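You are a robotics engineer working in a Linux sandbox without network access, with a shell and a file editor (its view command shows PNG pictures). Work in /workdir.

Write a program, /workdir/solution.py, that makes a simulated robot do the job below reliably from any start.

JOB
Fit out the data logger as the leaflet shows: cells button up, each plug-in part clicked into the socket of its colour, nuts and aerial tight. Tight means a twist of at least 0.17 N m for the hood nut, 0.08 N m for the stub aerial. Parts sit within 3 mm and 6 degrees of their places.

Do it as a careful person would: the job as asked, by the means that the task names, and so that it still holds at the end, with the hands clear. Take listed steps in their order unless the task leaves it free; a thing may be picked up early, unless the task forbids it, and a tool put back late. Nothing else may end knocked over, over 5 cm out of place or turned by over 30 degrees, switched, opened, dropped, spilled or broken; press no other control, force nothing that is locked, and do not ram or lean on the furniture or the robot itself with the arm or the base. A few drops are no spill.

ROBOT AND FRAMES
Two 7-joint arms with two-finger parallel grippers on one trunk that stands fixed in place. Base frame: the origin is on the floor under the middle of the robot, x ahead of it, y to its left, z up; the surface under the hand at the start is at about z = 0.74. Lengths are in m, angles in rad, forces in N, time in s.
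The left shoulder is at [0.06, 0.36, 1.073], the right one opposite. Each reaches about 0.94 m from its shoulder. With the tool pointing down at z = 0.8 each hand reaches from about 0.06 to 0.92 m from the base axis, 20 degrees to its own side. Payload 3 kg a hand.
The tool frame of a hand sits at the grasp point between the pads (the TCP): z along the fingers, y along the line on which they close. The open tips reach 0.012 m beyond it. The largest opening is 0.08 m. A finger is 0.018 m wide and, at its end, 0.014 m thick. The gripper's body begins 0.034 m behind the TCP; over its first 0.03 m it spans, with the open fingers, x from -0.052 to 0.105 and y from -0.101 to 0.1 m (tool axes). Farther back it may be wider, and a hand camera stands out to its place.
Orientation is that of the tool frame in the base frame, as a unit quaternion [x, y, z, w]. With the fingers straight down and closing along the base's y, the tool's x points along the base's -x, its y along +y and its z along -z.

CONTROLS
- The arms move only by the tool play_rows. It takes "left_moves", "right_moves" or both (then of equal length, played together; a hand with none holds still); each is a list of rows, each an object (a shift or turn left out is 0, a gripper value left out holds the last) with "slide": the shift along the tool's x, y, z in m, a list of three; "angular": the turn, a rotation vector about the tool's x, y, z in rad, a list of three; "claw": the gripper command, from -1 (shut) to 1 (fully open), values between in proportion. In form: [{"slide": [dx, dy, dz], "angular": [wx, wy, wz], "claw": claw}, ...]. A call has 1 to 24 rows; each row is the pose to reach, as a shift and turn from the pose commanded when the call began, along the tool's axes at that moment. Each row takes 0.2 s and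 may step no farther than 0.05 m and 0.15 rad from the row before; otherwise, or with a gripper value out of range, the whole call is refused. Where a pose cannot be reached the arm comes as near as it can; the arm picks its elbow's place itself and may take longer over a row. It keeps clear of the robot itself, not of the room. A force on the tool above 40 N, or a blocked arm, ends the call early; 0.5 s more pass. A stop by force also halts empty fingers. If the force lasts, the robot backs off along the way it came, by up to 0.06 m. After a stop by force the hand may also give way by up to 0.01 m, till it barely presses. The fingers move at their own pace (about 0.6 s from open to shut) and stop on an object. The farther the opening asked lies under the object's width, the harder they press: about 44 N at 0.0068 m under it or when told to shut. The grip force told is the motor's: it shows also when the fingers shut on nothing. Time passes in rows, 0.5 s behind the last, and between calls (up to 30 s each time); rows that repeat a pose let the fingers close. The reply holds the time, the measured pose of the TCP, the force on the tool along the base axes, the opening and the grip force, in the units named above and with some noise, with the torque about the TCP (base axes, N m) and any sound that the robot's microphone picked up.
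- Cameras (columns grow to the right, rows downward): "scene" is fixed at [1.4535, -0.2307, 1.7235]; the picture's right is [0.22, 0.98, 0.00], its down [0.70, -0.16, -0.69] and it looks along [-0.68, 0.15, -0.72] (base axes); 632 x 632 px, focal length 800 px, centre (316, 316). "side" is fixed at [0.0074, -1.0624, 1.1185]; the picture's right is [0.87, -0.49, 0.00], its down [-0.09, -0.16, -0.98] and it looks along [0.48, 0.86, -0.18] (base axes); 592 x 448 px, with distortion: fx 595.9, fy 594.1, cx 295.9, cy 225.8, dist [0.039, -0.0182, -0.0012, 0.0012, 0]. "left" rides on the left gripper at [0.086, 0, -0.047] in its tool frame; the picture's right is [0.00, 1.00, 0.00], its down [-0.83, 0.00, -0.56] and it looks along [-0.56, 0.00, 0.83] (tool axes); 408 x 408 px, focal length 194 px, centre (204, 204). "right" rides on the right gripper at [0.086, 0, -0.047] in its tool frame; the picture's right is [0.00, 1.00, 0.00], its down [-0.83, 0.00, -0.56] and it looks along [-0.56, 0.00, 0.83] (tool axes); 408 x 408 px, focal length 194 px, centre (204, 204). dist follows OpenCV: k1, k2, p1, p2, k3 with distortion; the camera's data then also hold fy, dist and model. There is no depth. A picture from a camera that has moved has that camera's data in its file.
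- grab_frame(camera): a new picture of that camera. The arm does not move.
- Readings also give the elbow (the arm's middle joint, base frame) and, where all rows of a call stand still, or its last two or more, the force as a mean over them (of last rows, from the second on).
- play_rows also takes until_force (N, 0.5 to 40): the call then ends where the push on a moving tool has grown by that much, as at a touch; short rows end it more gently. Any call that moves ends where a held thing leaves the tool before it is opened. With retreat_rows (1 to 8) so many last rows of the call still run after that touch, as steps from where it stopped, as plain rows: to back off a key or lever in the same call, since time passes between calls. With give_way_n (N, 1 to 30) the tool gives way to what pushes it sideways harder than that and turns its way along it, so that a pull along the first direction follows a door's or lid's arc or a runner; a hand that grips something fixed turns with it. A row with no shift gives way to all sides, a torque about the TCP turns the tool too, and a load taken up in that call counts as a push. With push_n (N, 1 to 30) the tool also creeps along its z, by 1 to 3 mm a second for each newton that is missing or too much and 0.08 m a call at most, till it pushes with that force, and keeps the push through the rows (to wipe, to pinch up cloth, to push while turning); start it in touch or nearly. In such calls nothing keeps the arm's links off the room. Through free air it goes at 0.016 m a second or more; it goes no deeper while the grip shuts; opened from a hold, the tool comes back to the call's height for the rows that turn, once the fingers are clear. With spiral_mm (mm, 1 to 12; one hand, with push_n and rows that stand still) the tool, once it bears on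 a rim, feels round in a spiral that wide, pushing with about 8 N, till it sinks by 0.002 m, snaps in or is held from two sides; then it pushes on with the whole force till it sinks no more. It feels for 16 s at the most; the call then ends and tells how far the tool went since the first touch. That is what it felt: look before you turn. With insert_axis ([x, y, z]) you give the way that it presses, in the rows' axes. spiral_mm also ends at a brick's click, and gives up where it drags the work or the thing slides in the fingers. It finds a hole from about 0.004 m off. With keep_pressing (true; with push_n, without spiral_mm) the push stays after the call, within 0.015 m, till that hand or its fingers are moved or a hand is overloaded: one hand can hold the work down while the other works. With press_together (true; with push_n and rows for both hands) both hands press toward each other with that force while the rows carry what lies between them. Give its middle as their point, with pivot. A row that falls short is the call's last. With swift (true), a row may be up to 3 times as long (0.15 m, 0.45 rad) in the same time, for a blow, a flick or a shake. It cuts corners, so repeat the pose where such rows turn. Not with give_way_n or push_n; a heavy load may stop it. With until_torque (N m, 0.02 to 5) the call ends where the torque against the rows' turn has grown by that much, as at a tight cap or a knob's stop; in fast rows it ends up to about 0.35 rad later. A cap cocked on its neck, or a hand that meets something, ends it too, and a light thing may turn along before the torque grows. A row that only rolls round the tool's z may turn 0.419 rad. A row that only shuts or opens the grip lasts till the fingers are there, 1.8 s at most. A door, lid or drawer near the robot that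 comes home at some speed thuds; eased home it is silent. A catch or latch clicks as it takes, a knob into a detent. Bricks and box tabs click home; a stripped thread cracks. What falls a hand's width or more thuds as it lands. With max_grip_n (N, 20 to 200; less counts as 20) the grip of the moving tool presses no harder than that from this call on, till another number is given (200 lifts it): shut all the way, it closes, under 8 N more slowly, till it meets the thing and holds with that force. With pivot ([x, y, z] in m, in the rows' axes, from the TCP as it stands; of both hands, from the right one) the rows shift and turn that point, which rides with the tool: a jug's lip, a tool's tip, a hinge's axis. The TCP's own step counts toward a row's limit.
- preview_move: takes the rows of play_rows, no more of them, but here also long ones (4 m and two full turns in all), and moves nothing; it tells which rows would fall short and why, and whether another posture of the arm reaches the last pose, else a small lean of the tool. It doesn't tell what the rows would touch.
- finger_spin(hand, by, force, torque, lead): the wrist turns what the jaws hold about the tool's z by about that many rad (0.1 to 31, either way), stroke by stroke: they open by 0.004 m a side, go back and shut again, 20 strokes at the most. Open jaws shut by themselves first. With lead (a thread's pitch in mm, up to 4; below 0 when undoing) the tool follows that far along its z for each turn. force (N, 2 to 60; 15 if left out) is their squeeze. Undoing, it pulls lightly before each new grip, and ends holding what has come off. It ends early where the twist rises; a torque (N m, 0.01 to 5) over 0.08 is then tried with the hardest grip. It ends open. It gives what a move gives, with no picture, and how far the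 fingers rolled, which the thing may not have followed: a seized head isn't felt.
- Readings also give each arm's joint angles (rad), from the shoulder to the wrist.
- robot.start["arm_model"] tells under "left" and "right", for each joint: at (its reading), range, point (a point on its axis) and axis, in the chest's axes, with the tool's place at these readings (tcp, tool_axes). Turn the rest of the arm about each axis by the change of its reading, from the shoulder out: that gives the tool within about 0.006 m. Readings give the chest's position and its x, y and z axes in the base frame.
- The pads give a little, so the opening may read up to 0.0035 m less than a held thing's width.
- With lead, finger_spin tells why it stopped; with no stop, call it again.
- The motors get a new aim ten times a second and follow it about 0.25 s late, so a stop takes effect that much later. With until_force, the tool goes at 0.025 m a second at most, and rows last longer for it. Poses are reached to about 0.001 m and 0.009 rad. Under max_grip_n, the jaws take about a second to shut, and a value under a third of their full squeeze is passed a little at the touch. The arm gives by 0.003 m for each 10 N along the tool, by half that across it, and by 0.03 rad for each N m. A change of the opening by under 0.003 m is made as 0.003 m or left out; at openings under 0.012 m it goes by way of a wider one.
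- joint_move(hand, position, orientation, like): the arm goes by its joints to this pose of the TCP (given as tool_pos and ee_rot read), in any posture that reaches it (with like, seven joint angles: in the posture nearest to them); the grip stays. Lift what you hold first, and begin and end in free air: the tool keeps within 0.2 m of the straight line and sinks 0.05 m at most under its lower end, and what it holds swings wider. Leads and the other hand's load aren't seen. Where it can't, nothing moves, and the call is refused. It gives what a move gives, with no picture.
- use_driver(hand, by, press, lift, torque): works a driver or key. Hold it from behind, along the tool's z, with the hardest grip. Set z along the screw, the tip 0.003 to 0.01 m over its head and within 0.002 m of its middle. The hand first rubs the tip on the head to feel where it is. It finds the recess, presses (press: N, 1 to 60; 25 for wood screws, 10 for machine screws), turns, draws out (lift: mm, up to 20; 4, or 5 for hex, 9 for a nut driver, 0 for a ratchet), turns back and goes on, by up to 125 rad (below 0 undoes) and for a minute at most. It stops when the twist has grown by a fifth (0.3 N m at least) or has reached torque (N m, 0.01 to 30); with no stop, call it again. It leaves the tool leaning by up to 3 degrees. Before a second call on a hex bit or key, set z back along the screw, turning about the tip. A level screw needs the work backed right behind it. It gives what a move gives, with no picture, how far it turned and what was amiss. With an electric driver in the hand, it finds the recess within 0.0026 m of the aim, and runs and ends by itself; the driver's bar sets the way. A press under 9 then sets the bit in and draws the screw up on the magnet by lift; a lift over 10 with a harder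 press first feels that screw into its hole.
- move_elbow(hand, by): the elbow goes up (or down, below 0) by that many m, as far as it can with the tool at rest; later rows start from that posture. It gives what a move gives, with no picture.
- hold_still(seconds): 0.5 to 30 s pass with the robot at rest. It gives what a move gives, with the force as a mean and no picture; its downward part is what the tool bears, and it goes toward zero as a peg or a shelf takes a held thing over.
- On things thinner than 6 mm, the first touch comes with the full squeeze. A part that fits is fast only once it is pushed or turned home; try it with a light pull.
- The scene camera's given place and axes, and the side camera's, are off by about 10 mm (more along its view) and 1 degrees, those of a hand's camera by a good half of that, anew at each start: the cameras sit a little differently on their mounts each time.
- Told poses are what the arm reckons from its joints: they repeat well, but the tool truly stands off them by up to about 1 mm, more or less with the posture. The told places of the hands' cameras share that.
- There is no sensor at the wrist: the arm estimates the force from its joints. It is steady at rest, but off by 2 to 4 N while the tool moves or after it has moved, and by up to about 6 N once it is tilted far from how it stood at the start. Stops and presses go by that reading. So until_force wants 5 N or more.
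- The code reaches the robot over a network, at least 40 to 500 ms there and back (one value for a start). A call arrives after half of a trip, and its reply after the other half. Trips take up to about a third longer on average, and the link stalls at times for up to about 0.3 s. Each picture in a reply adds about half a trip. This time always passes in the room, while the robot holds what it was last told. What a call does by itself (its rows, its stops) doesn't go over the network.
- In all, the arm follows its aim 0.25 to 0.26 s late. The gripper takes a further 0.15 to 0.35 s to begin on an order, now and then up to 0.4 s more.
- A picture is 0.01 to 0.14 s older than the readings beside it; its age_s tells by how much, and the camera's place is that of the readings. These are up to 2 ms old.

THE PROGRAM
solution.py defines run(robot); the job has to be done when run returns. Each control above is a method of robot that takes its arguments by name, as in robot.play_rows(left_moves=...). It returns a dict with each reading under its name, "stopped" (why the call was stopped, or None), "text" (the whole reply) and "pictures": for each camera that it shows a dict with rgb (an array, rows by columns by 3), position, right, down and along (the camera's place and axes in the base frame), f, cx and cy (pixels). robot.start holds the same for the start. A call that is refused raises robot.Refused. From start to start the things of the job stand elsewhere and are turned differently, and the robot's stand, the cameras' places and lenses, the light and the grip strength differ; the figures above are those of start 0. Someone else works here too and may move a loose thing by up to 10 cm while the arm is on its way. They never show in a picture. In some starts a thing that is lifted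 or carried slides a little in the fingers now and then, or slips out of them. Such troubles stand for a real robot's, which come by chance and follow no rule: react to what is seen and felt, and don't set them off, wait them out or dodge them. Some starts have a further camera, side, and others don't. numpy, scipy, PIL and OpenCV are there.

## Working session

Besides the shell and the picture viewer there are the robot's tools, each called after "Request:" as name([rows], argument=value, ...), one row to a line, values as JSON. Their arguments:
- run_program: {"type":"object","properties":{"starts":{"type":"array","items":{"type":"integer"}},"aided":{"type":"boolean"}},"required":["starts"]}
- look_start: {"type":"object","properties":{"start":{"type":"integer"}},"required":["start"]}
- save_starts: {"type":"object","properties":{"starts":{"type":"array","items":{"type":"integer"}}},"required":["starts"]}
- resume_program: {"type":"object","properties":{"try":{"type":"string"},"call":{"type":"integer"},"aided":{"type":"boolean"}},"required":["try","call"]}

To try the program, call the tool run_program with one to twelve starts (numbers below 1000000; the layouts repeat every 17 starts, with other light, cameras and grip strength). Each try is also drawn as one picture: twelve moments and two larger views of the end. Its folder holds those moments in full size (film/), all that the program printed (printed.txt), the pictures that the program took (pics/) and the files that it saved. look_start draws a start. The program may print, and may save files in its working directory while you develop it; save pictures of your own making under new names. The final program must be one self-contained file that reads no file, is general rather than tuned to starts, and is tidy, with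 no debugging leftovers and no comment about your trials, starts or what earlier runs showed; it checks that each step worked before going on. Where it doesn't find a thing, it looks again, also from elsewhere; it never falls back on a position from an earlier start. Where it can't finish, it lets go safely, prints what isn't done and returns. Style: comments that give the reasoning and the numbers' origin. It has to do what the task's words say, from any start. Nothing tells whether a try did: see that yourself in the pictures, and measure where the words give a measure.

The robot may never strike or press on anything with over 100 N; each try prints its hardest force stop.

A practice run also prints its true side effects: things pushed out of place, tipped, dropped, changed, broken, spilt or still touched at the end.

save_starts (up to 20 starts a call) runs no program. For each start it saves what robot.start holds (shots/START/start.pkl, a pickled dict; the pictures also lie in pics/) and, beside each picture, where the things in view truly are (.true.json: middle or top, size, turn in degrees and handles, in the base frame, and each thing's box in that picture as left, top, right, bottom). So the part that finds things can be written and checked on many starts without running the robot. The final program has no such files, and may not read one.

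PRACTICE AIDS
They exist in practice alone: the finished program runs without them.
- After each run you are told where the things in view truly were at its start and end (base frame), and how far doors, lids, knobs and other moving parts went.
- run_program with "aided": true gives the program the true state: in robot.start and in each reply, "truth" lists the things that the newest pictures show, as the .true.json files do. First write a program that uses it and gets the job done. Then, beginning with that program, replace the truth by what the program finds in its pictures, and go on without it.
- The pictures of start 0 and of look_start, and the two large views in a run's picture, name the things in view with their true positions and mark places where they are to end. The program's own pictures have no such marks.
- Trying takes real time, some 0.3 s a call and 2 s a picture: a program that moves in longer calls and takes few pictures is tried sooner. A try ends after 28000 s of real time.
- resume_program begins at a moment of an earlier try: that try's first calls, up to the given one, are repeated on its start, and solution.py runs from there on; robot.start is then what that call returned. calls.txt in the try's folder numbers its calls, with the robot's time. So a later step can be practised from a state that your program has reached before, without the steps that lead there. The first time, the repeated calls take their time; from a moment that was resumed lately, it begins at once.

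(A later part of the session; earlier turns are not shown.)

```bash
cd /workdir; ls; ls runs | tail -20; cat build.sh; wc -l src/*.py; grep -n "not in its place" -B25 -A10 runs/028_start112/log.txt | cut -c1-220 | head -120
```

```text
__pycache__
ba.py
bak
build.sh
cal0.pkl
chk.py
collect.py
dev.py
devwrap.py
drops.json
jq.py
kin.py
lg.sh
lib.py
m1.py
m2.pkl
m2.py
m3.pkl
m3.py
m4.py
m5.py
meas.py
mon.txt
pics
rec.py
runs
shots
solution.py
src
start0
t1.py
t10.py
t11.py
t12.py
t13.py
t14.py
t15.py
t16.py
t17.py
t18.py
t19.py
t2.py
t20.py
t21.py
t22.py
t23.py
t24.py
t25.py
t26.py
t27.py
t28.py
t29.py
t3.py
t30.py
t31.py
t32.py
t33.py
t34.py
t35.py
t36.py
t37.py
t38.py
t39.py
t4.py
t40.py
t41.py
t42.py
t43.py
t44.py
t5.py
t6.py
t7.py
t8.py
t9.py
tj.py
tr.py
v
vw.py
023_start117
023_start118
023_start119
023_start120
023_start121
023_start122
023_start123
023_start124
024_start112
025_start112
026_start112
027_start112
028_start108
028_start112
028_start125
028_start126
028_start127
028_start128
028_start129
028_start130
#!/bin/bash
# build.sh dev|final
cd /workdir
python - <<'P'
import glob,re
s=''.join(open(f).read() for f in sorted(glob.glob('src/*.py')))
open('solution.py','w').write(re.sub(r'\n{4,}','\n\n\n',s))
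P
[ "$1" = dev ] && cat devwrap.py >> solution.py
mkdir -p bak; cp solution.py bak/$(date +%d_%H%M%S)_$1.py
python -c "import ast;ast.parse(open('solution.py').read())"; wc -l solution.py
   107 src/a_maths.py
   181 src/b_solids.py
   161 src/c_kit.py
   178 src/d_vision.py
   243 src/e_arms.py
    54 src/f_calib.py
   390 src/g_search.py
   308 src/h_plans.py
   281 src/i_shop.py
   416 src/j_job.py
  2319 total
13-[  81.5 c59 p19]       red plug [ 517.1 -278.7  746.6] q 0.44 ERR [-0.9  0.3  0.6] tilt 90/90
14-[  81.5 c59 p19]       yellow plug [ 539.8 -165.1  756. ] q 0.35 ERR [-0.2 -0.1  0. ] tilt 90/90
15-[  81.5 c59 p19]       aerial [ 692.1 -210.5  759.1] q 0.46
16-[  81.5 c59 p19]       nut [ 731.7 -181.2  760.1] q 0.47 ERR [-0.3 -0.2  0. ] tilt 0/0
17-[  81.5 c59 p19]       nut [ 713.6 -264.5  759.8] q 0.52 ERR [-0.4  0.5 -0.3] tilt 0/0
18-[  81.5 c59 p19]       memory module [ 610.3 -281.1  745.5] q 0.30 ERR [-0.7 -0.1 -0.5] tilt 90/90
19-[  81.5 c59 p19]       radio module [ 679.9 -118.9  756. ] q 0.36 ERR [-1.1  0.1 -0. ] tilt 90/90
20-[  81.5 c59 p19]       white plug [ 639.9 -120.2  763.1] q 0.24 ERR [-0.1 -0.2  0.1] tilt 0/0
21-[ 122.1 c68 p22]   inspect 3 memory module [ 610.6 -281.1  744.8] q 0.50 ERR [-0.4 -0.1 -1.2] tilt 90/90 moved 0.7
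22-[ 133.6 c77 p25]   inspect 3 white plug [ 639.5 -119.8  763.2] q 0.32 ERR [-0.5  0.2  0.2] tilt 0/0 moved 0.5
23-[ 133.6 c77 p25]   survey missing []
24-[ 133.6 c77 p25] STEP cell 1 cpu 69
25-[ 155.4 c86 p28]   inspect 3 cell [ 843.8 -312.2  751.6] q 0.54 ERR [-0.2 -0.2 -1.4] tilt 90/90 moved 1.3
26-[ 155.4 c86 p28]   pick cell right give cost 3.1/0.6 yaw -98 lean 15 w 26/35 at [ 844.6 -306.5  756.9]
27-[ 161.4 c90 p29]    track cell moved [-0.3 -0.6 -0.2  0.   0.  -0.3] q 0.45  ERR [-0.5 -0.8 -1.6] tilt 90/90
28-[ 187.7 c104 p31]    track cell moved [-1.2 -0.   0.2 -0.1  0.2  0.4] q 0.31  ERR [-0.3  1.5  0.9] tilt 38/38
29-[ 187.7 c104 p31]    track cell moved [-0.9  0.   0.1 -0.1  0.7  0.4] q 0.32  ERR [-0.4  1.2  0.9] tilt 39/38
30-[ 198.1 c110 p31]   handed over w 0.0247
31-[ 207.3 c115 p32]    track cell moved [-1.3  0.1  0.5  0.   0.1  0. ] q -0.02  ERR [-9.4  9.8 -0.6] tilt 0/42
32-[ 207.3 c115 p32]    track cell moved [ -1.1   0.1  -2.9   0.  -25.    0. ] q 0.09  ERR [-9.5  9.9  2.8] tilt 25/42
33-[ 211.2 c117 p32]    call play_rows {'until_force': 8} -> stopped in row 8 (left hand): the force on the tool changed by as much as was asked; the commanded pose now lies on the row's line, as far along as the tool go
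34-[ 217.5 c119 p32]   push: before [ 0.6  0.3 10.5] after [-4.   0.6 -6.2] 
35-[ 217.5 c119 p32]   inserted True [-3.4  0.9 -6.2]
36-[ 220.9 c123 p33]    track cell moved [-0.9 -4.  -2.1  2.7  0.5 -0. ] q 0.27  ERR [-15.2  13.7  -2.6] tilt 3/67
37-[ 231.8 c133 p36]    track cell moved [-2.1 -1.8  0.5  0.6 -0.2 -0. ] q 0.06  ERR [-16.5  15.9   0.1] tilt 1/67
38:[ 231.8 c133 p36] TROUBLE in confirm : the cell is not in its place
39:[ 231.8 c133 p36] PRINTED cell 1: the cell is not in its place
40-[ 243.0 c142 p39]   found 1 of 1 in 3 views
41-[ 243.0 c142 p39]   + cell [710.8 153.3 785.3] q 0.30 ERR [-0.2  0.3  0.3] tilt 66/67
42-[ 253.6 c151 p42]   inspect 3 cell [710.8 153.5 785.2] q 0.31 ERR [-0.2  0.5  0.2] tilt 66/67 moved 0.2
43-[ 253.6 c151 p42] STEP cell 1 cpu 82
44-[ 263.6 c160 p45]   inspect 3 cell [712.2 152.2 776. ] q 0.19 ERR [ 1.2 -0.8 -9. ] tilt 90/67 moved 9.3
45-[ 263.6 c160 p45]   pick cell left free cost 11.7/3.5 yaw -125 lean 22 w 49/54 at [711.9 148.4 787.4]
46-[ 276.4 c164 p46]    track cell moved [-0.5 -2.8  0.1  0.   0.   6.7] q 0.47  ERR [ 0.7 -3.6 -8.9] tilt 90/67
47-[ 290.8 c173 p47]    track cell moved [-1.4  0.1 -1.6  0.2 -0.  -0.2] q 0.26  ERR [-4.2  4.6 -4.9] tilt 90/75
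48-[ 290.8 c173 p47]    track cell moved [-1.2  0.1 -1.6  0.1 -5.5 -0.1] q 0.22  ERR [-4.   4.5 -4.9] tilt 90/75
49-[ 295.5 c175 p47]    call play_rows {'until_force': 8} -> stopped in row 11 (left hand): the force on the tool changed by as much as was asked; the commanded pose now lies on the row's line, as far along as the tool g
```

```bash
cd /workdir; grep -n "not in its place" -B25 -A10 runs/028_start130/log.txt | cut -c1-220 | head -120; cat runs/028_start130/printed.txt | tail -30
```

```text
257-[1375.3 c926 p181]    track fuse moved [ 2.9 -0.1  0.3 -0.  -3.5 -0.1] q 0.48  ERR [ 1.5  0.  -2.1] tilt 42/45
258-[1383.5 c932 p181]   handed over w 0.0112
259-[1395.1 c939 p182]    track fuse moved [ 0.1 -0.1  0.8 -0.   0.  -0. ] q 0.48  ERR [-0.1 -0.8 -1.9] tilt 0/1
260-[1395.1 c939 p182]    track fuse moved [ 0.1 -0.1  0.9 -0.   0.6 -0. ] q 0.48  ERR [-0.1 -0.8 -2. ] tilt 0/1
261-[1398.5 c941 p182]    call play_rows {'until_force': 8} -> stopped in row 7 (left hand): the force on the tool changed by as much as was asked; the commanded pose now lies on the row's line, as far along as the tool 
262-[1403.4 c942 p182]    call play_rows {'until_force': 28} -> None ['heard: snap'] [570.8  69.4 795.9] F [-1.6, 0.9, 24.7] w 0.0112
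263-[1404.2 c943 p182]   push: before [-0.1  0.   6.2] after [ 0.1 -0.3  0.3] click
264-[1404.2 c943 p182]   inserted True [ 0.  -0.3  0.3]
265-[1406.1 c945 p182]   FITTED fuse
266-[1406.1 c945 p182] STEP hood cpu 170
267-[1416.6 c955 p185]   inspect 3 hood [673.5 389.4 749.8] q 0.47 ERR [-0.5  0.5 -1. ] tilt 0/0 moved 0.5
268-[1416.6 c955 p185]   pick hood left fit cost 0.2/0.0 yaw -3 lean 0 w 25/34 at [673.5 389.6 829.3]
269-[1422.2 c959 p186]    track hood moved [ 0.3  0.2 -0.1  0.  -0.1  0.1] q 0.30  ERR [-0.2  0.7 -1.1] tilt 0/0
270-[1435.8 c968 p187]    track hood moved [-1.1  0.2 -0.2 -0.1  0.1  0.1] q 0.39  ERR [ 0.1 -1.2 -0.9] tilt 0/0
271-[1435.8 c968 p187]    track hood moved [-1.1  0.2 -0.2 -0.1  0.1  0.1] q 0.39  ERR [ 0.1 -1.2 -0.9] tilt 0/0
272-[1439.3 c970 p187]    call play_rows {'until_force': 8} -> stopped in row 8 (left hand): the force on the tool changed by as much as was asked; the commanded pose now lies on the row's line, as far along as the tool 
273-[1444.7 c971 p187]    call play_rows {'push_n': 10} -> None [] [610.7  91.6 841. ] F [-6.5, 2.0, 8.6] w 0.0259
274-[1444.7 c971 p187]   jiggle moved [-0.1  0.9 -8.1]
275-[1450.0 c972 p187]    call play_rows {'push_n': 10} -> None [] [611.   91.6 840.9] F [-4.3, 1.8, 5.5] w 0.0259
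276-[1450.0 c972 p187]   jiggle moved [ 0.3  0.  -0.1]
277-[1455.4 c973 p187]    call play_rows {'push_n': 10} -> None [] [610.9  91.6 840.8] F [-4.2, 1.4, 6.0] w 0.0259
278-[1455.4 c973 p187]   jiggle moved [-0.1  0.  -0.1]
279-[1455.4 c973 p187]   inserted True [ 0.3 -0.5  2.6]
280-[1459.2 c977 p188]    track hood moved [-0.4  0.3  3.2 -0.2  0.6  0.2] q 0.42  ERR [-0.4  0.3 -0.8] tilt 1/0
281-[1469.2 c987 p191]    track hood moved [-0.4  0.2  3.1 -0.2  0.3  0.2] q 0.55  ERR [-0.6  0.2 -0.8] tilt 0/0
282:[1469.2 c987 p191] TROUBLE in confirm : the hood is not in its place
283:[1469.2 c987 p191] PRINTED hood: the hood is not in its place
284-[1475.8 c991 p192] TROUBLE in travel : the left arm finds no way to its goal
285-[1483.5 c997 p194]   found 1 of 1 in 3 views
286-[1483.5 c997 p194]   + hood [610.1  90.8 762. ] q 0.34 ERR [-0.9 -0.1 -0.8] tilt 0/0
287-[1483.5 c997 p194] STEP hood cpu 175
288-[1494.3 c1006 p197]   inspect 3 hood [610.2  91.2 761.7] q 0.34 ERR [-0.6  0.3 -1.1] tilt 0/0 moved 0.5
289-[1494.3 c1006 p197]   pick hood left fit cost 0.2/0.0 yaw -90 lean 0 w 25/34 at [610.5  91.3 841.2]
290-[1500.1 c1010 p198]    track hood moved [ 0.  -0.1  0.3 -0.   0.   0. ] q 0.42  ERR [-0.6  0.2 -0.8] tilt 0/0
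291-[1511.1 c1018 p199]    track hood moved [-1.4 -0.2  0.4  0.1  0.  -0.2] q 0.30  ERR [-0.2 -0.6 -1. ] tilt 0/0
292-[1511.1 c1018 p199]    track hood moved [-1.4 -0.2  0.4  0.1  0.  -0.2] q 0.30  ERR [-0.2 -0.6 -1. ] tilt 0/0
293-[1515.5 c1020 p199]    call play_rows {'until_force': 8} -> stopped in row 11 (left hand): the force on the tool changed by as much as was asked; the commanded pose now lies on the row's line, as far along as the too
cell 1: the cell has left the fingers
radio module: the radio module has left the fingers
hood: the hood is not in its place
```

```bash
cd /workdir; cat src/i_shop.py
```

```text
# ---------------------------------------------------------------- the workplace

class Step:
    """One part to fit: its seat in its host's frame (mm), and how far above that it first may touch."""

    def __init__(self, kind, host, place, entry, yaw=0, name=None):
        self.kind, self.host, self.entry, self.name = kind, host, entry * MM, name or kind.name
        self.seat = frame(np.array(place) * MM, turn(yaw * DEG * Z))
        self.clicks = host is BOARD


# In the leaflet's order. The base's floor is 8 mm high, its rails 20 mm, the hood's top 73 mm.
STEPS = ([Step(CELL, None, (*at, 34), 14, name=f"cell {i + 1}") for i, at in enumerate(CUPS)]
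         + [Step(CANISTER, None, (*RING, 26), 11), Step(BOARD, None, (-32, 0, 20), 6)]
         + [Step(kind, BOARD, (SOCKET_X, SOCKETS[kind.colour][0],
                               SOCKET_TOP - TONGUE - kind.shape.corners[:, 2].min() / MM), TONGUE, 90)
            for kind in PLUGS + MODULES]
         + [Step(HOOD, None, (0, 0, 8), 15)]
         + [Step(NUT, None, (*at, 83.5), 12, name=f"nut {i + 1}") for i, at in enumerate(STUDS)]
         + [Step(AERIAL, HOOD, (0, 0, 82.4 + 33), 10)])


class Workshop:
    """What the robot knows of the table, and how it looks and moves there."""

    def __init__(self, robot):
        self.rig = Rig(robot)
        self.arms = self.rig.arms
        self.base = None
        self.loose, self.fitted = [], []
        self.gone = []       # parts that have left their places and are yet to be looked for
        self.phantoms = []   # parts that proved not to be where they seemed
        self.failures = []   # the hand's poses in grasps that have failed

    @property
    def kit(self):
        return self.base.pose

    @property
    def open_steps(self):
        return [step for step in STEPS if not any(part.step is step for part in self.fitted)]

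    def things(self, without=()):
        """Everything that is known to stand on the table."""
        fixed = [Thing(shape, self.kit) for shape in (HOLDERS, RACK, LEAFLET)]
        return [thing for thing in [self.base, *fixed, *self.fitted, *self.loose] if thing not in without]

    def room(self, without=()):
        return Room(self.kit, self.things(without) + self.gone, self.failures)

    def search(self, views, sought=(), also=()):
        if not views:
            raise Trouble("no hand can look there")
        known = self.things(sought)
        for index, part in enumerate(self.fitted):
            if part.kind is HOOD and part in known:   # what it covers explains nothing in a picture
                known = self.things([*sought, self.base, *self.fitted[:index]])
        floors = [carry(self.kit, solid.corners) for solid in BASE.solids[:1] + RACK.solids]
        floors += [part.pieces()[0] for part in known if isinstance(part, Part) and part.kind.is_large]
        return Search(views, self.kit, known + list(also), HeightMap(self.kit, floors))

    # ------------------------------------------------------------ moving

    def travel(self, arm, goal, opening=None):
        """Takes a hand to the goal, after sending the other aside if that may be in the way."""
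        other = self.rig.other(arm)
        nearest = max(other.side * arm.pose[1, 3], other.side * goal[1, 3])
        # A hand is 0.2 m wide, and its forearm needs room too.
        if not other.held and other.side * other.pose[1, 3] < min(nearest + 0.36, 0.45):
            self.rest(other)
        self.carry_over(arm, goal, opening)

    def carry_over(self, arm, goal, opening=None):
        """Swings to the goal; failing that, by a detour or higher up."""
        upright = hand_pose(goal[:3, 3] + (0, 0.05 * arm.side, 0.05), lean_and_yaw(goal)[1])
        for detour, spare in ((None, 0), (upright, 0), (self.rest_pose(arm), 0), (None, 0.04), (None, 0.09)):
            if detour is not None:
                with suppress(NoWay):
                    self.hop(arm, detour)
            with suppress(NoWay):
                return self.hop(arm, goal, opening, spare)
        raise NoWay(f"the {arm.name} arm finds no way to its goal")

    def hop(self, arm, goal, opening=None, spare=0.0):
        """Goes up, across and down to the goal, high enough to clear everything on the way."""
        first, last = self.route(arm, goal, opening, spare)
        if distance(first, arm.pose) > 1 * MM:
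            arm.move(first)
        if opening is not None:
            arm.open(opening)
        if not is_near(last, arm.pose, 2 * MM):
            arm.swing_to(last)
        if distance(last, goal) > 1 * MM:
            arm.feel_to(goal)

    def route(self, arm, goal, opening, spare):
        """The ends of a swing, so high above the hand and the goal that its whole arc is clear."""
        ends, room, shares = [arm.pose, goal], self.room(), np.linspace(0, 1, 40)
        points = hand_at(np.eye(4), max(arm.width, opening or 0))
        if arm.held:
            points = np.vstack([points, carry(arm.hold, arm.held.shape.bulk)])
        for _ in range(8):
            first, last = (arm.solve(end) for end in ends)
            if last is None:
                break
            postures = np.linspace(arm.read("joint angles") if first is None else first, last, len(shares))
            poses = [arm.forward(joints)[0] for joints in postures]
            # Where the arm's present posture stands in for the first end's, that lies higher.
            higher = (ends[0][2, 3] - poses[0][2, 3]) * (1 - shares) * (first is None)
            lifts = np.array([room.lift(carry(pose, points)) for pose in poses]) + spare - higher
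            if max(pose[2, 3] for pose in poses + ends) > max(HIGHEST, arm.pose[2, 3] + 10 * MM):
                break
            if lifts.max() < 0:
                return ends
            # Each end rises by what is missing near it.
            ends = [shift(z=np.max((lifts + 4 * MM) * np.minimum(2 * near, 1), initial=0)) @ end
                    for end, near in zip(ends, (1 - shares, shares))]
        raise NoWay(f"the {arm.name} arm has no clear way")

    @staticmethod
    def rest_pose(arm):
        return hand_pose((0.34, 0.47 * arm.side, 1.0))

    def rest(self, arm):
        self.carry_over(arm, self.rest_pose(arm), None if arm.held else WIDEST)

    # ------------------------------------------------------------ looking

    def look(self, arm):
        self.rig.call("hold_still", seconds=0.5)   # the arm is still settling when a move returns
        return View(arm, self.rig.robot.grab_frame(camera=arm.name)["pictures"][arm.name])

    def view_of(self, arm, target, eye, yaw=None):
        """Looks at the target from the eye, or from an easier place; gives one view or none."""
        room = self.room()
        yaws = np.arange(-180, 180, 30) * DEG if yaw is None else [yaw]
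        now = arm.wound_yaw(arm.pose)
        easier = arm.shoulder + 0.4 * unit((eye - arm.shoulder) * (1, 1, 0)) - 0.03 * Z - eye
        for retreat in np.arange(0, min(np.linalg.norm(easier), 0.3), 0.03):
            options = []
            for turned, pitch in itertools.product(yaws, np.array([30, 15, 0, -15, -30]) * DEG):
                pose = hand_pose((0, 0, 0), turned, pitch)
                pose[:3, 3] = eye + retreat * unit(easier) - (pose @ arm.mount)[:3, 3]
                # The aerial, 67 mm high, might stand there unrecognised.
                pose[2, 3] += max(0, self.kit[2, 3] + 70 * MM - hand_at(pose, WIDEST)[:, 2].min())
                x, y, depth = carry(inverse(pose @ arm.mount), target)
                # The fingers fill the picture from 0.3 of the focal length below its middle.
                if abs(x) < 0.65 * depth and -0.7 * depth < y < 0.12 * depth:
                    cost = np.hypot(x, y + 0.2 * depth) / depth + abs(pitch) + abs(arm.wound_yaw(pose) - now)
                    options.append((cost, pose))
            for _, pose in sorted(options, key=lambda option: option[0]):
                if room.lift(hand_at(pose, WIDEST)) < -8 * MM and awkwardness(arm, pose) < np.inf:
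                    with suppress(NoWay):
                        self.travel(arm, pose, WIDEST)
                        return [self.look(arm)]
                    break
        return []

    def look_round(self, part, scale=1.0):
        """Views of a part's place from three sides, at so many times the nearest useful distance."""
        target = carry(part.pose, part.kind.sign.middle)
        arm, scale = self.arms[int(target[1] < 0)], scale + 0.6 * part.kind.is_large
        return [view for offset in ((-0.06, 0.06, 0.125), (0.03, 0, 0.135), (-0.06, -0.06, 0.125))
                for view in self.view_of(arm, target, target + scale * np.array(offset))]

    def tour(self, arm, stops, jitter):
        """Views of places given in the kit's frame."""
        targets = [carry(self.kit, (x + jitter, y + jitter, 0)) for x, y in stops]
        return [view for target in targets
                for view in self.view_of(arm, target, target + (-0.08 + 2 * jitter, 0, 0.23), 0)]

    def find_base(self):
        """Finds the base roughly: from where the hands are, or else from above other places."""
        for place in (None, (0.55, 0.25), (0.55, 0.45), (0.4, 0.15), (0.65, 0.35)):
            for arm in self.arms:
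                if place:
                    arm.swing_to(hand_pose((place[0], arm.side * place[1], 1.07), pitch=10 * DEG))
                match, pose = rough_kit(self.look(arm))
                if match > BASE_MATCH:
                    self.base = Thing(BASE, pose)
                    return
        raise Trouble("the logger's base is nowhere to be seen")

    def calibrate(self, arm):
        """Finds how the camera truly sits on the hand, from views of the base with the wrist turned."""
        for height in (0.22, 0.25, 0.28):
            views, middle = [], self.base.place
            for yaw in np.array([-100, -50, 50, 0]) * DEG * arm.side:
                views += self.view_of(arm, middle, middle + height * Z - 0.07 * turn(yaw * Z) @ X, yaw)
            if len(views) >= 3:
                rough_mount(arm, views)
                match, pose = max(map(rough_kit, views), key=lambda found: found[0])
                base = Thing(BASE, pose)
                if match > BASE_MATCH and fit_mount(arm, base, views) < 0.6:   # a right fit leaves 0.3 px
                    self.base = base
                    return views
        raise Trouble(f"the {arm.name} camera can't be calibrated")

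    def missing(self):
        """The kinds of the parts that are still to fit and not known to be anywhere."""
        kinds = [step.kind for step in self.open_steps]
        for part in self.loose + [arm.held for arm in self.arms if arm.held]:
            kinds.remove(part.kind)
        return kinds

    def rivals(self, part):
        """The missing kinds of which one may have been taken for this part."""
        return [kind for kind in self.missing() if kind.resembles(part.kind)]

    def gather(self, views, middle, reach):
        """Books the missing parts that show in the views; a faint one has to pass a closer look."""
        for _ in range(4):
            if not self.missing():
                return
            found = self.search(views).find(self.missing(), middle, reach, self.phantoms)
            if not found:
                return
            self.loose += found
            for part in found:
                if part.quality < 0.33 and part in self.loose:
                    self.inspect(part)

    def survey(self, views=()):
        """Looks all over the table for the missing parts; then farther round, and from elsewhere."""
        left, right = self.arms
        views = list(views)
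        for jitter in (0, 0.04, -0.04):
            if not self.missing():
                return
            views += self.tour(left, [(0.05, 0.3), (-0.05, 0.24), (0.1, 0.03), (-0.17, 0.05)], jitter)
            views += self.tour(right, [(-0.13, -0.18), (0.02, -0.18), (0.17, -0.2), (0.17, -0.36),
                                       (0.02, -0.37), (-0.13, -0.37)], jitter)
            if jitter:
                views += self.tour(right, [(-0.27, -0.4), (-0.27, -0.18), (0, -0.04)], jitter)
                views += self.tour(left, [(0, 0.1), (-0.27, 0.1), (-0.22, 0.3)], jitter)
                for part in list(self.loose):
                    if part in self.loose and self.rivals(part):
                        self.inspect(part)
            self.gather(views, carry(self.kit, (-0.04, -0.04, 0)), (0.33, 0.49))
            views = views[-6:]
        if self.missing():
            self.phantoms.clear()   # one of them may have been there after all

    def seek_gone(self):
        """Looks for each part that has gone round the place where it would have landed."""
        while self.gone:
            part = self.gone[0]
            air = HeightMap(self.kit, pieces_of(self.things())).air(carry(part.pose, part.shape.bulk))
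            part.pose = shift(z=-max(air, 0)) @ part.pose
            views = self.look_round(part, 1.7)
            self.gone.remove(part)
            self.gather(views, part.place, 0.15)

    def inspect(self, part):
        """Takes a close look at a part and its neighbours. Gives the views; none if it is not there."""
        views, target = self.look_round(part), carry(part.pose, part.kind.sign.middle)
        near = [part] + [other for other in self.loose if other is not part and not other.kind.is_large
                         and distance(other.pose, part.pose) < 70 * MM]
        kinds = [other.kind for other in near] + self.rivals(part)
        found, seen = self.search(views, near).find(kinds, target, 90 * MM), []
        pairs = sorted(itertools.product(near, found), key=lambda pair: distance(pair[0].pose, pair[1].pose))
        for other, new in pairs:
            if new.kind is other.kind and other not in seen and new not in seen:
                other.pose, other.quality = new.pose, new.quality
                seen += [other, new]
        rivals = [new for new in found if new not in seen and new.quality > 1.5 * presence(new.kind)]
        self.loose += rivals
        mistaken = any(distance(new.pose, part.pose) < new.shape.radius for new in rivals)
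        # A part in a cup or a socket is mostly hidden, which only tracking allows for.
        if part in seen or (not mistaken
                            and self.search(views, [part]).track(part, 2, 3) > 1.5 * presence(part.kind)):
            return views
        self.dismiss(part)
        return []

    def dismiss(self, part):
        """Strikes off a part that has proved not to be there."""
        self.loose.remove(part)
        self.phantoms.append(Part(part.kind, part.pose))
```

```bash
cd /workdir; cat src/j_job.py
```

```text
# ---------------------------------------------------------------- the job

# The twist to reach in N m: half as much again as asked for, since the wrist only estimates it.
TWISTS = {NUT: 0.25, AERIAL: 0.12}
# Push fits take up to about 25 N. This comes on top of a touch, and over 40 N the robot backs away.
FIRM = 28


class Seating:
    """A part that stands in its seat but is not known to be home, and how it got there."""

    def __init__(self, arm, seat, clicks):
        self.arm, self.part, self.seat, self.clicks = arm, arm.held, seat, clicks
        self.hand = seat @ inverse(arm.hold)
        self.pushes = 0   # with the shut fingers, since it was let go
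        self.felt_home = False


class Job(Workshop):
    """Carries out the steps."""

    def __init__(self, robot):
        super().__init__(robot)
        self.seating = None   # of the part that was fitted last, until it is confirmed
        self.doubted = None   # where a last look lately failed to see a part
        self.jolted = False   # whether a falling part may have hit the fitted ones

    @property
    def todo(self):
        return ([self.seating.part.step] if self.seating else []) + self.open_steps

    def run(self):
        self.find_base()
        views = [view for arm in self.arms for view in self.calibrate(arm)]
        self.persist(partial(self.take_stock, views))
        self.persist(self.secure_board)
        while self.todo:
            self.persist(self.advance)

    def take_stock(self, views):
        """A part that doesn't show yet is looked for again when its turn comes."""
        self.survey(views)
        return True

    def persist(self, action):
        """Repeats an action until it is through, with a fresh look after every trouble."""
        shaken, patience = False, 16
        while patience > 0:
            patience -= 1
            try:
                if shaken:
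                    self.let_go()
                    self.seek_gone()
                    self.survey()
                    shaken = False
                if action():
                    return
            except Trouble as trouble:
                print(f"{self.todo[0].name}: {trouble}")
                self.gone += [trouble.gone] if trouble.gone else []
                self.jolted |= isinstance(trouble, Fall)
                patience -= 3 * isinstance(trouble, Lost)   # searches are long, and more of them show no more
                shaken = True
        raise Trouble("too many attempts have failed")

    def let_go(self):
        for arm in self.arms:
            if arm.held:
                self.park(arm)

    def clear_hands(self):
        """Puts down what is held and takes the hands out of the way, as far as that can be done."""
        for action in (self.let_go, *(partial(self.rest, arm) for arm in self.arms)):
            try:
                action()
            except Trouble as trouble:
                print(f"While clearing the hands: {trouble}")

    def seat_of(self, step):
        host = next((part for part in self.fitted if part.kind is step.host), self.base)
        return host, host.pose @ step.seat

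    def candidates(self, kind):
        parts = [part for part in self.loose if part.kind is kind]
        if not parts:
            raise Lost(f"no {kind.name} is to be seen")
        return parts

    def secure_board(self):
        """Brings the board nearer if, once the cells stand in the way, no hand could take it well."""
        board = self.candidates(BOARD)[0]
        *before, step = STEPS[:[step.kind for step in STEPS].index(BOARD) + 1]
        used = [part for part in self.loose if part.kind in (CELL, CANISTER, BOARD)]
        room = Room(self.kit, self.things(used) + [Part(s.kind, self.kit @ s.seat) for s in before])
        plan = best_plan(self.arms, board, {"fit": 0}, room, self.kit @ step.seat)
        if plan.arm and (plan.grasp.cost < 3.5 or board.moves):
            return True
        self.fetch(board)
        return False

    def advance(self):
        """Works on the next step; tells whether its part is fitted now."""
        step = self.todo[0]
        if self.seating:
            self.drive_home(step)
        else:
            # What has fallen onto the logger is cleared away first.
            strays = [part for part in self.loose
                      if BASE.solids[0].gap(carry(inverse(self.kit), part.place) * (1, 1, 0)) < 10 * MM]
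            if self.jolted and not any(part.kind is HOOD for part in strays):
                self.recheck()
            parts = strays[:1] or self.candidates(step.kind)
            part = parts[0] if len(parts) == 1 else min(parts, key=lambda part: self.plan(part, step).cost)
            arm = self.fetch(part, step if part.kind is step.kind and not self.jolted else None)
            if not arm:
                return False
            self.fit(arm, step)
        self.confirm(step)
        return True

    # ------------------------------------------------------------ taking parts

    def plan(self, part, step, without=()):
        """The cheapest plan to fit a part in a step, or, failing that, to move it to a better place."""
        # Moving a part is a detour, and all the more so if it has not helped before.
        detour = 4 + 4 * part.moves if step else 0
        roles = {**({"fit": 0, "give": 0} if step else {}), "move": detour, "free": detour + 4}
        return best_plan(self.arms, part, roles, self.room([part, *without]), step and self.seat_of(step)[1])

    def in_the_way(self, part, step, cost):
        """The neighbour whose removal makes the part cheaper to get than that cost, if any."""
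        def gap(other):
            return other.shape.gap(carry(inverse(other.pose), part.place)).item()

        near = sorted((other for other in self.loose
                       if other is not part and other.moves < 2 and gap(other) < 0.12), key=gap)[:6]
        efforts = [self.plan(other, None).cost + 4 + 4 * other.moves + 6 * other.kind.is_large
                   for other in near]
        totals = [effort + self.plan(part, step, [other]).cost if effort < cost else np.inf
                  for effort, other in zip(efforts, near)]
        if min(totals, default=np.inf) < cost:
            return near[np.argmin(totals)]
        # Where no single one helps, they go one by one.
        return next((other for effort, other in zip(efforts, near) if effort < cost == np.inf), None)

    def fetch(self, part, step=None):
        """Gives the arm that holds the part ready to fit; None where a part was only moved."""
        views, plan = self.size_up(part, step)
        neighbour = self.in_the_way(part, step, plan.cost) if plan.cost > 7 else None
        if neighbour:
            views, plan = self.size_up(neighbour, None)
        if not plan.arm:
            raise Trouble(f"no hand can get at the {part.name}")
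        self.failures.append(plan.grasp.pose)
        self.pick(plan.arm, plan.grasp, views)
        self.failures.pop()
        if plan.role in ("move", "free"):
            self.park(plan.arm)
            return None
        return self.hand_over(plan.arm, step) if plan.role == "give" else plan.arm

    def size_up(self, part, step):
        views = self.inspect(part)
        if not views:
            raise Trouble(f"the {part.name} is not where it was", part)
        return views, self.plan(part, step)

    def pick(self, arm, grasp, views):
        part = grasp.part
        on_part, before = inverse(part.pose) @ grasp.pose, part.pose
        self.travel(arm, shift(z=40 * MM) @ grasp.pose, grasp.opening)
        # A last look shows whether someone has moved the part, and this posture's own small error.
        last = self.look(arm)
        search = self.search([last], [part])
        if search.track(part, (2, 2, 0.4), (0.1, 0.1, 3)) > 0.05 and distance(part.pose, before) < 4 * MM:
            fit_edges(part, [*views, last], leeway((2, 2, 0.3), (0.1, 0.1, 3)), search.known, (1.5,))
        else:
            part.pose = before
            # A part that was found in the same place again is merely hard to see from here.
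            if self.doubted is None or distance(self.doubted, before) > 3 * MM:
                self.doubted = before
                self.loose.remove(part)
                raise Trouble(f"the {part.name} seems to have moved", part)
        goal = part.pose @ on_part
        goal[2, 3] = grasp.pose[2, 3]
        # The arm's own error is the same along one line, so the second move takes it out.
        arm.move(shift(z=22 * MM) @ goal, speed=0.06)
        arm.feel_to(goal)
        self.close_on(arm, grasp)
        self.loose.remove(part)
        arm.take(part, grasp.hold)
        if arm.move(shift(z=25 * MM) @ arm.pose, until_force=FIRM + 4):
            arm.open(grasp.opening)
            raise Trouble(f"the {part.name} doesn't come free", part)

    def close_on(self, arm, grasp):
        arm.shut()
        width = arm.width
        if not -grasp.slack < width - grasp.width < 3 * MM:
            arm.open(grasp.opening)
            if width < 2 * MM and grasp.part:
                self.dismiss(grasp.part)
                raise Trouble("the fingers closed on nothing", grasp.part)
            raise Trouble(f"the fingers closed to {width / MM:.0f} mm, not {grasp.width / MM:.0f} mm")

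    def check_hold(self, arm, views, also=()):
        """Measures how the part sits in the fingers, where it may have slid or swivelled."""
        part, tool, hold = arm.held, arm.pose, arm.hold
        search, best = self.search(views, also=also), presence(part.kind)
        # A swivel that matches hardly better than a mere shift is an error of the picture.
        for swivel, margin in ((0.3, 0), (3 if part.kind.is_large else 8, 0.06)):
            part.pose = tool @ hold
            quality = search.track(part, (1.5, 0.2, 3), (0.3, swivel, 0.3), tool[:3, :3])
            if quality > best + margin:
                best, arm.hold = quality, inverse(tool) @ part.pose
        part.pose = tool @ arm.hold

    def hand_over(self, giver, step):
        """Passes a part held by its foot to the other hand, which takes it by its head."""
        part, taker = giver.held, self.rig.other(giver)
        plan = handover(giver, part.kind, giver.hold, giver.width, self.seat_of(step)[1], self.room())
        if plan is None:
            raise Trouble(f"the {part.name} can't be handed over as it is held")
        grasp = plan.grasp
        self.travel(giver, plan.offer)
        ready = grasp.pose @ shift(z=-45 * MM)
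        self.carry_over(taker, shift(y=taker.side * 0.09) @ ready, grasp.opening)
        taker.move(ready)
        try:
            views = [self.look(giver), self.look(taker)]
            self.check_hold(giver, views, [view.hand for view in views])
            goal = giver.pose @ giver.hold @ inverse(grasp.hold)
            if hands_gap(giver.width, inverse(giver.pose) @ goal, grasp.opening) < 1 * MM:
                raise Trouble(f"the {part.name} has slid too far to be handed over")
            taker.move(goal @ shift(z=-22 * MM), speed=0.06)
            taker.feel_to(goal)
            self.close_on(taker, grasp)
            giver.held = None
            taker.take(part, grasp.hold)
            giver.open(giver.width + 18 * MM)
        finally:
            taker.move(taker.pose @ shift(z=-50 * MM), speed=0.1)
            giver.move(shift(y=giver.side * 0.1) @ giver.pose)
        return taker

    def park(self, arm):
        """Puts the held part down on a free place."""
        part = arm.held
        self.travel(arm, shift(z=30 * MM) @ parking(arm, self.room()))
        self.check_hold(arm, [self.look(arm)])
        goal = parking(arm, self.room())
        self.travel(arm, shift(z=12 * MM) @ goal)
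        arm.move(shift(z=-3 * MM) @ goal, speed=0.008, until_force=TOUCH)
        part.pose, part.moves = arm.pose @ arm.hold, part.moves + 1
        self.loose.append(part)
        arm.release()

    # ------------------------------------------------------------ fitting parts

    def fit(self, arm, step):
        """Brings the held part into its seat, pushes or turns it home and lets go."""
        part, clicks = arm.held, self.rig.clicks
        for _ in range(3):
            seat = self.aim(arm, step)
            if self.insert(arm, step, seat @ inverse(arm.hold)):
                break
            arm.withdraw()
        else:
            raise Trouble(f"the {part.name} finds no way in")
        part.pose, part.step = seat, step
        self.seating, arm.held = Seating(arm, seat, clicks), None
        self.fitted.append(part)
        if part.kind in TWISTS:
            self.tighten(arm, TWISTS[part.kind])
        else:
            arm.release()

    def aim(self, arm, step):
        """Holds the part above its seat and looks at both; gives the seat as seen from there."""
        part, (host, seat) = arm.held, self.seat_of(step)
        _, seat = placing(arm, part.kind, arm.hold, arm.width, seat, self.room())
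        if seat is None:
            raise Trouble(f"the hand has no room to fit the {part.name}")
        self.travel(arm, shift(z=step.entry + 16 * MM) @ seat @ inverse(arm.hold))
        view = self.look(arm)
        self.check_hold(arm, [view])
        # Seen from this very posture, the host is off by the same millimetre as the hand.
        seen = Thing(host.shape, host.pose)
        fit_edges(seen, [view], leeway((1, 1, 0.3), (0.05, 0.05, 0.4)), [part, *self.things([host])])
        return seen.pose @ inverse(host.pose) @ seat

    def insert(self, arm, step, goal):
        """Lowers the hand to the goal, feeling for the hole and pushing; tells whether the part is in."""
        def depth():
            return step.entry - (arm.pose[2, 3] - goal[2, 3])

        clicks = self.rig.clicks
        arm.feel_to(shift(z=step.entry + 6 * MM) @ goal)
        arm.move(shift(z=-1 * MM) @ goal, speed=0.012, until_force=TOUCH)
        # On a rim the pads give by a millimetre at the first touch, and by two under a firm push.
        for on_rim, trust in ((1.3 * MM, 0.5), (2.5 * MM, 1), (2.5 * MM, 0)):
            if depth() < on_rim:
                arm.feel_round()
            if step.kind in TWISTS:
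                if depth() > 2.5 * MM:
                    break
                continue
            if step.kind is not HOOD:
                # Feeling round drags the hand aside, so the hole lies between there and the aim.
                aside = (arm.pose - goal)[:2, 3] * (1 - trust)
                arm.push(shift(*aside) @ goal, 15 if step.kind is BOARD else FIRM)
            elif depth() < step.entry - 2 * MM:
                arm.jiggle()
            if self.rig.clicks > clicks or not step.clicks and depth() > step.entry - 2 * MM:
                return True
        return depth() > 2.5 * MM

    def tighten(self, arm, twist):
        """Turns a nut or the aerial until the twist rises, then tries it again in a harder grip."""
        tight = False
        try:
            for _ in range(7):   # a call turns by some 16 rad, and a nut needs 38
                why = self.rig.call("finger_spin", hand=arm.name, by=1 if tight else 31,
                                    force=45 if tight else 28, torque=twist, lead=1.0)
                if tight and "torque asked" in why:
                    return
                if "no room" in why:
                    break
                tight = "torque asked" in why
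                arm.unwind()
            raise Trouble("it doesn't get tight")
        finally:
            arm.release()

    def drive_home(self, step):
        """Works a part the rest of the way in where it stands; pulling it out could lift its host."""
        seating = self.seating
        arm, part = seating.arm, seating.part
        if part.kind in TWISTS:
            self.rest(arm)   # by that way the arm comes back in a fresh posture
            self.travel(arm, shift(z=30 * MM) @ seating.hand, 2 * part.shape.corners[:, 0].max() + 10 * MM)
            arm.feel_to(seating.hand)
            self.tighten(arm, TWISTS[part.kind])
            seating.felt_home = True
        else:
            top = carry(seating.seat, part.shape.corners[:, 2].max() * Z)
            goal = hand_pose(top + FINGER_REACH * Z, lean_and_yaw(seating.hand)[1])
            self.travel(arm, shift(z=step.entry + 10 * MM) @ goal, 0)
            arm.move(goal, until_force=TOUCH)
            # If a straight push fails, the part is cocked; later ones drag its top to either side.
            arm.push(goal @ shift(x=(0, 3, -3)[seating.pushes % 3] * MM), FIRM + 2)
            height = arm.pose[2, 3] - goal[2, 3]
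            arm.withdraw()
            # The top of a seated part is felt up to 2 mm off.
            seating.pushes, seating.felt_home = seating.pushes + 1, height < 2.2 * MM
            # Only a part that is not there, or that stays on the rim, can be fetched anew.
            if height < -5 * MM or seating.pushes >= 3 and height > step.entry - 0.5 * MM:
                self.write_off()

    def write_off(self):
        """Strikes the last part off the fitted ones, so that it is sought and fitted anew."""
        part, self.seating = self.fitted.pop(), None
        raise Trouble(f"the {part.name} is not in its place", part)

    def errors(self, part, seat, views):
        """Whether a part is off its seat, and whether it stands too high."""
        part.pose = seat
        quality = self.search(views, [part]).track(part, (1, 1, 5), 1 if part.kind.is_large else (2, 2, 1))
        *aside, above = part.place - seat[:3, 3]
        tilted = angle_between(part.pose[:3, 2], seat[:3, 2]) > 5 * DEG
        return quality < presence(part.kind) or np.hypot(*aside) > 3 * MM or tilted, above > 2.5 * MM

    def confirm(self, step):
        """Makes sure that the part is home: a plug-in part by its click or by feel, others by looking."""
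        seating = self.seating
        part, seat, large = seating.part, seating.seat, step.kind.is_large
        if step.clicks:
            # Sight would mislead here, as a socket looks much like the part of its colour.
            high = self.rig.clicks == seating.clicks
        else:
            views = [self.look(seating.arm)]
            # One view will do for a small part that looks right.
            off, high = self.errors(part, seat, views)
            if large or off or high:
                off, high = self.errors(part, seat, views + self.look_round(part))
            if off or high and large:
                self.write_off()
        if high and not seating.felt_home:
            raise Trouble(f"the {part.name} is not home yet")
        part.pose = frame((*part.place[:2], seat[2, 3]), swing(part.pose[:3, 2], Z) @ part.pose[:3, :3])
        self.seating = None

    def recheck(self):
        """Makes sure that the parts which merely stand in their seats still do."""
        covered = any(part.kind is HOOD for part in self.fitted)
        for part in [part for part in self.fitted if part.kind in (CELL, CANISTER) and not covered]:
            seat = part.pose
            off, _ = self.errors(part, seat, self.look_round(part))
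            part.pose = seat
            if off:
                self.fitted.remove(part)
                raise Trouble(f"the {part.name} has been knocked out of its seat", part)
        self.jolted = False


def run(robot):
    job = Job(robot)
    try:
        job.run()
    except Trouble as trouble:
        print(f"Giving up, as {trouble}. Not done: {', '.join(step.name for step in job.todo)}.")
    finally:
        if job.base:
            job.clear_hands()
```

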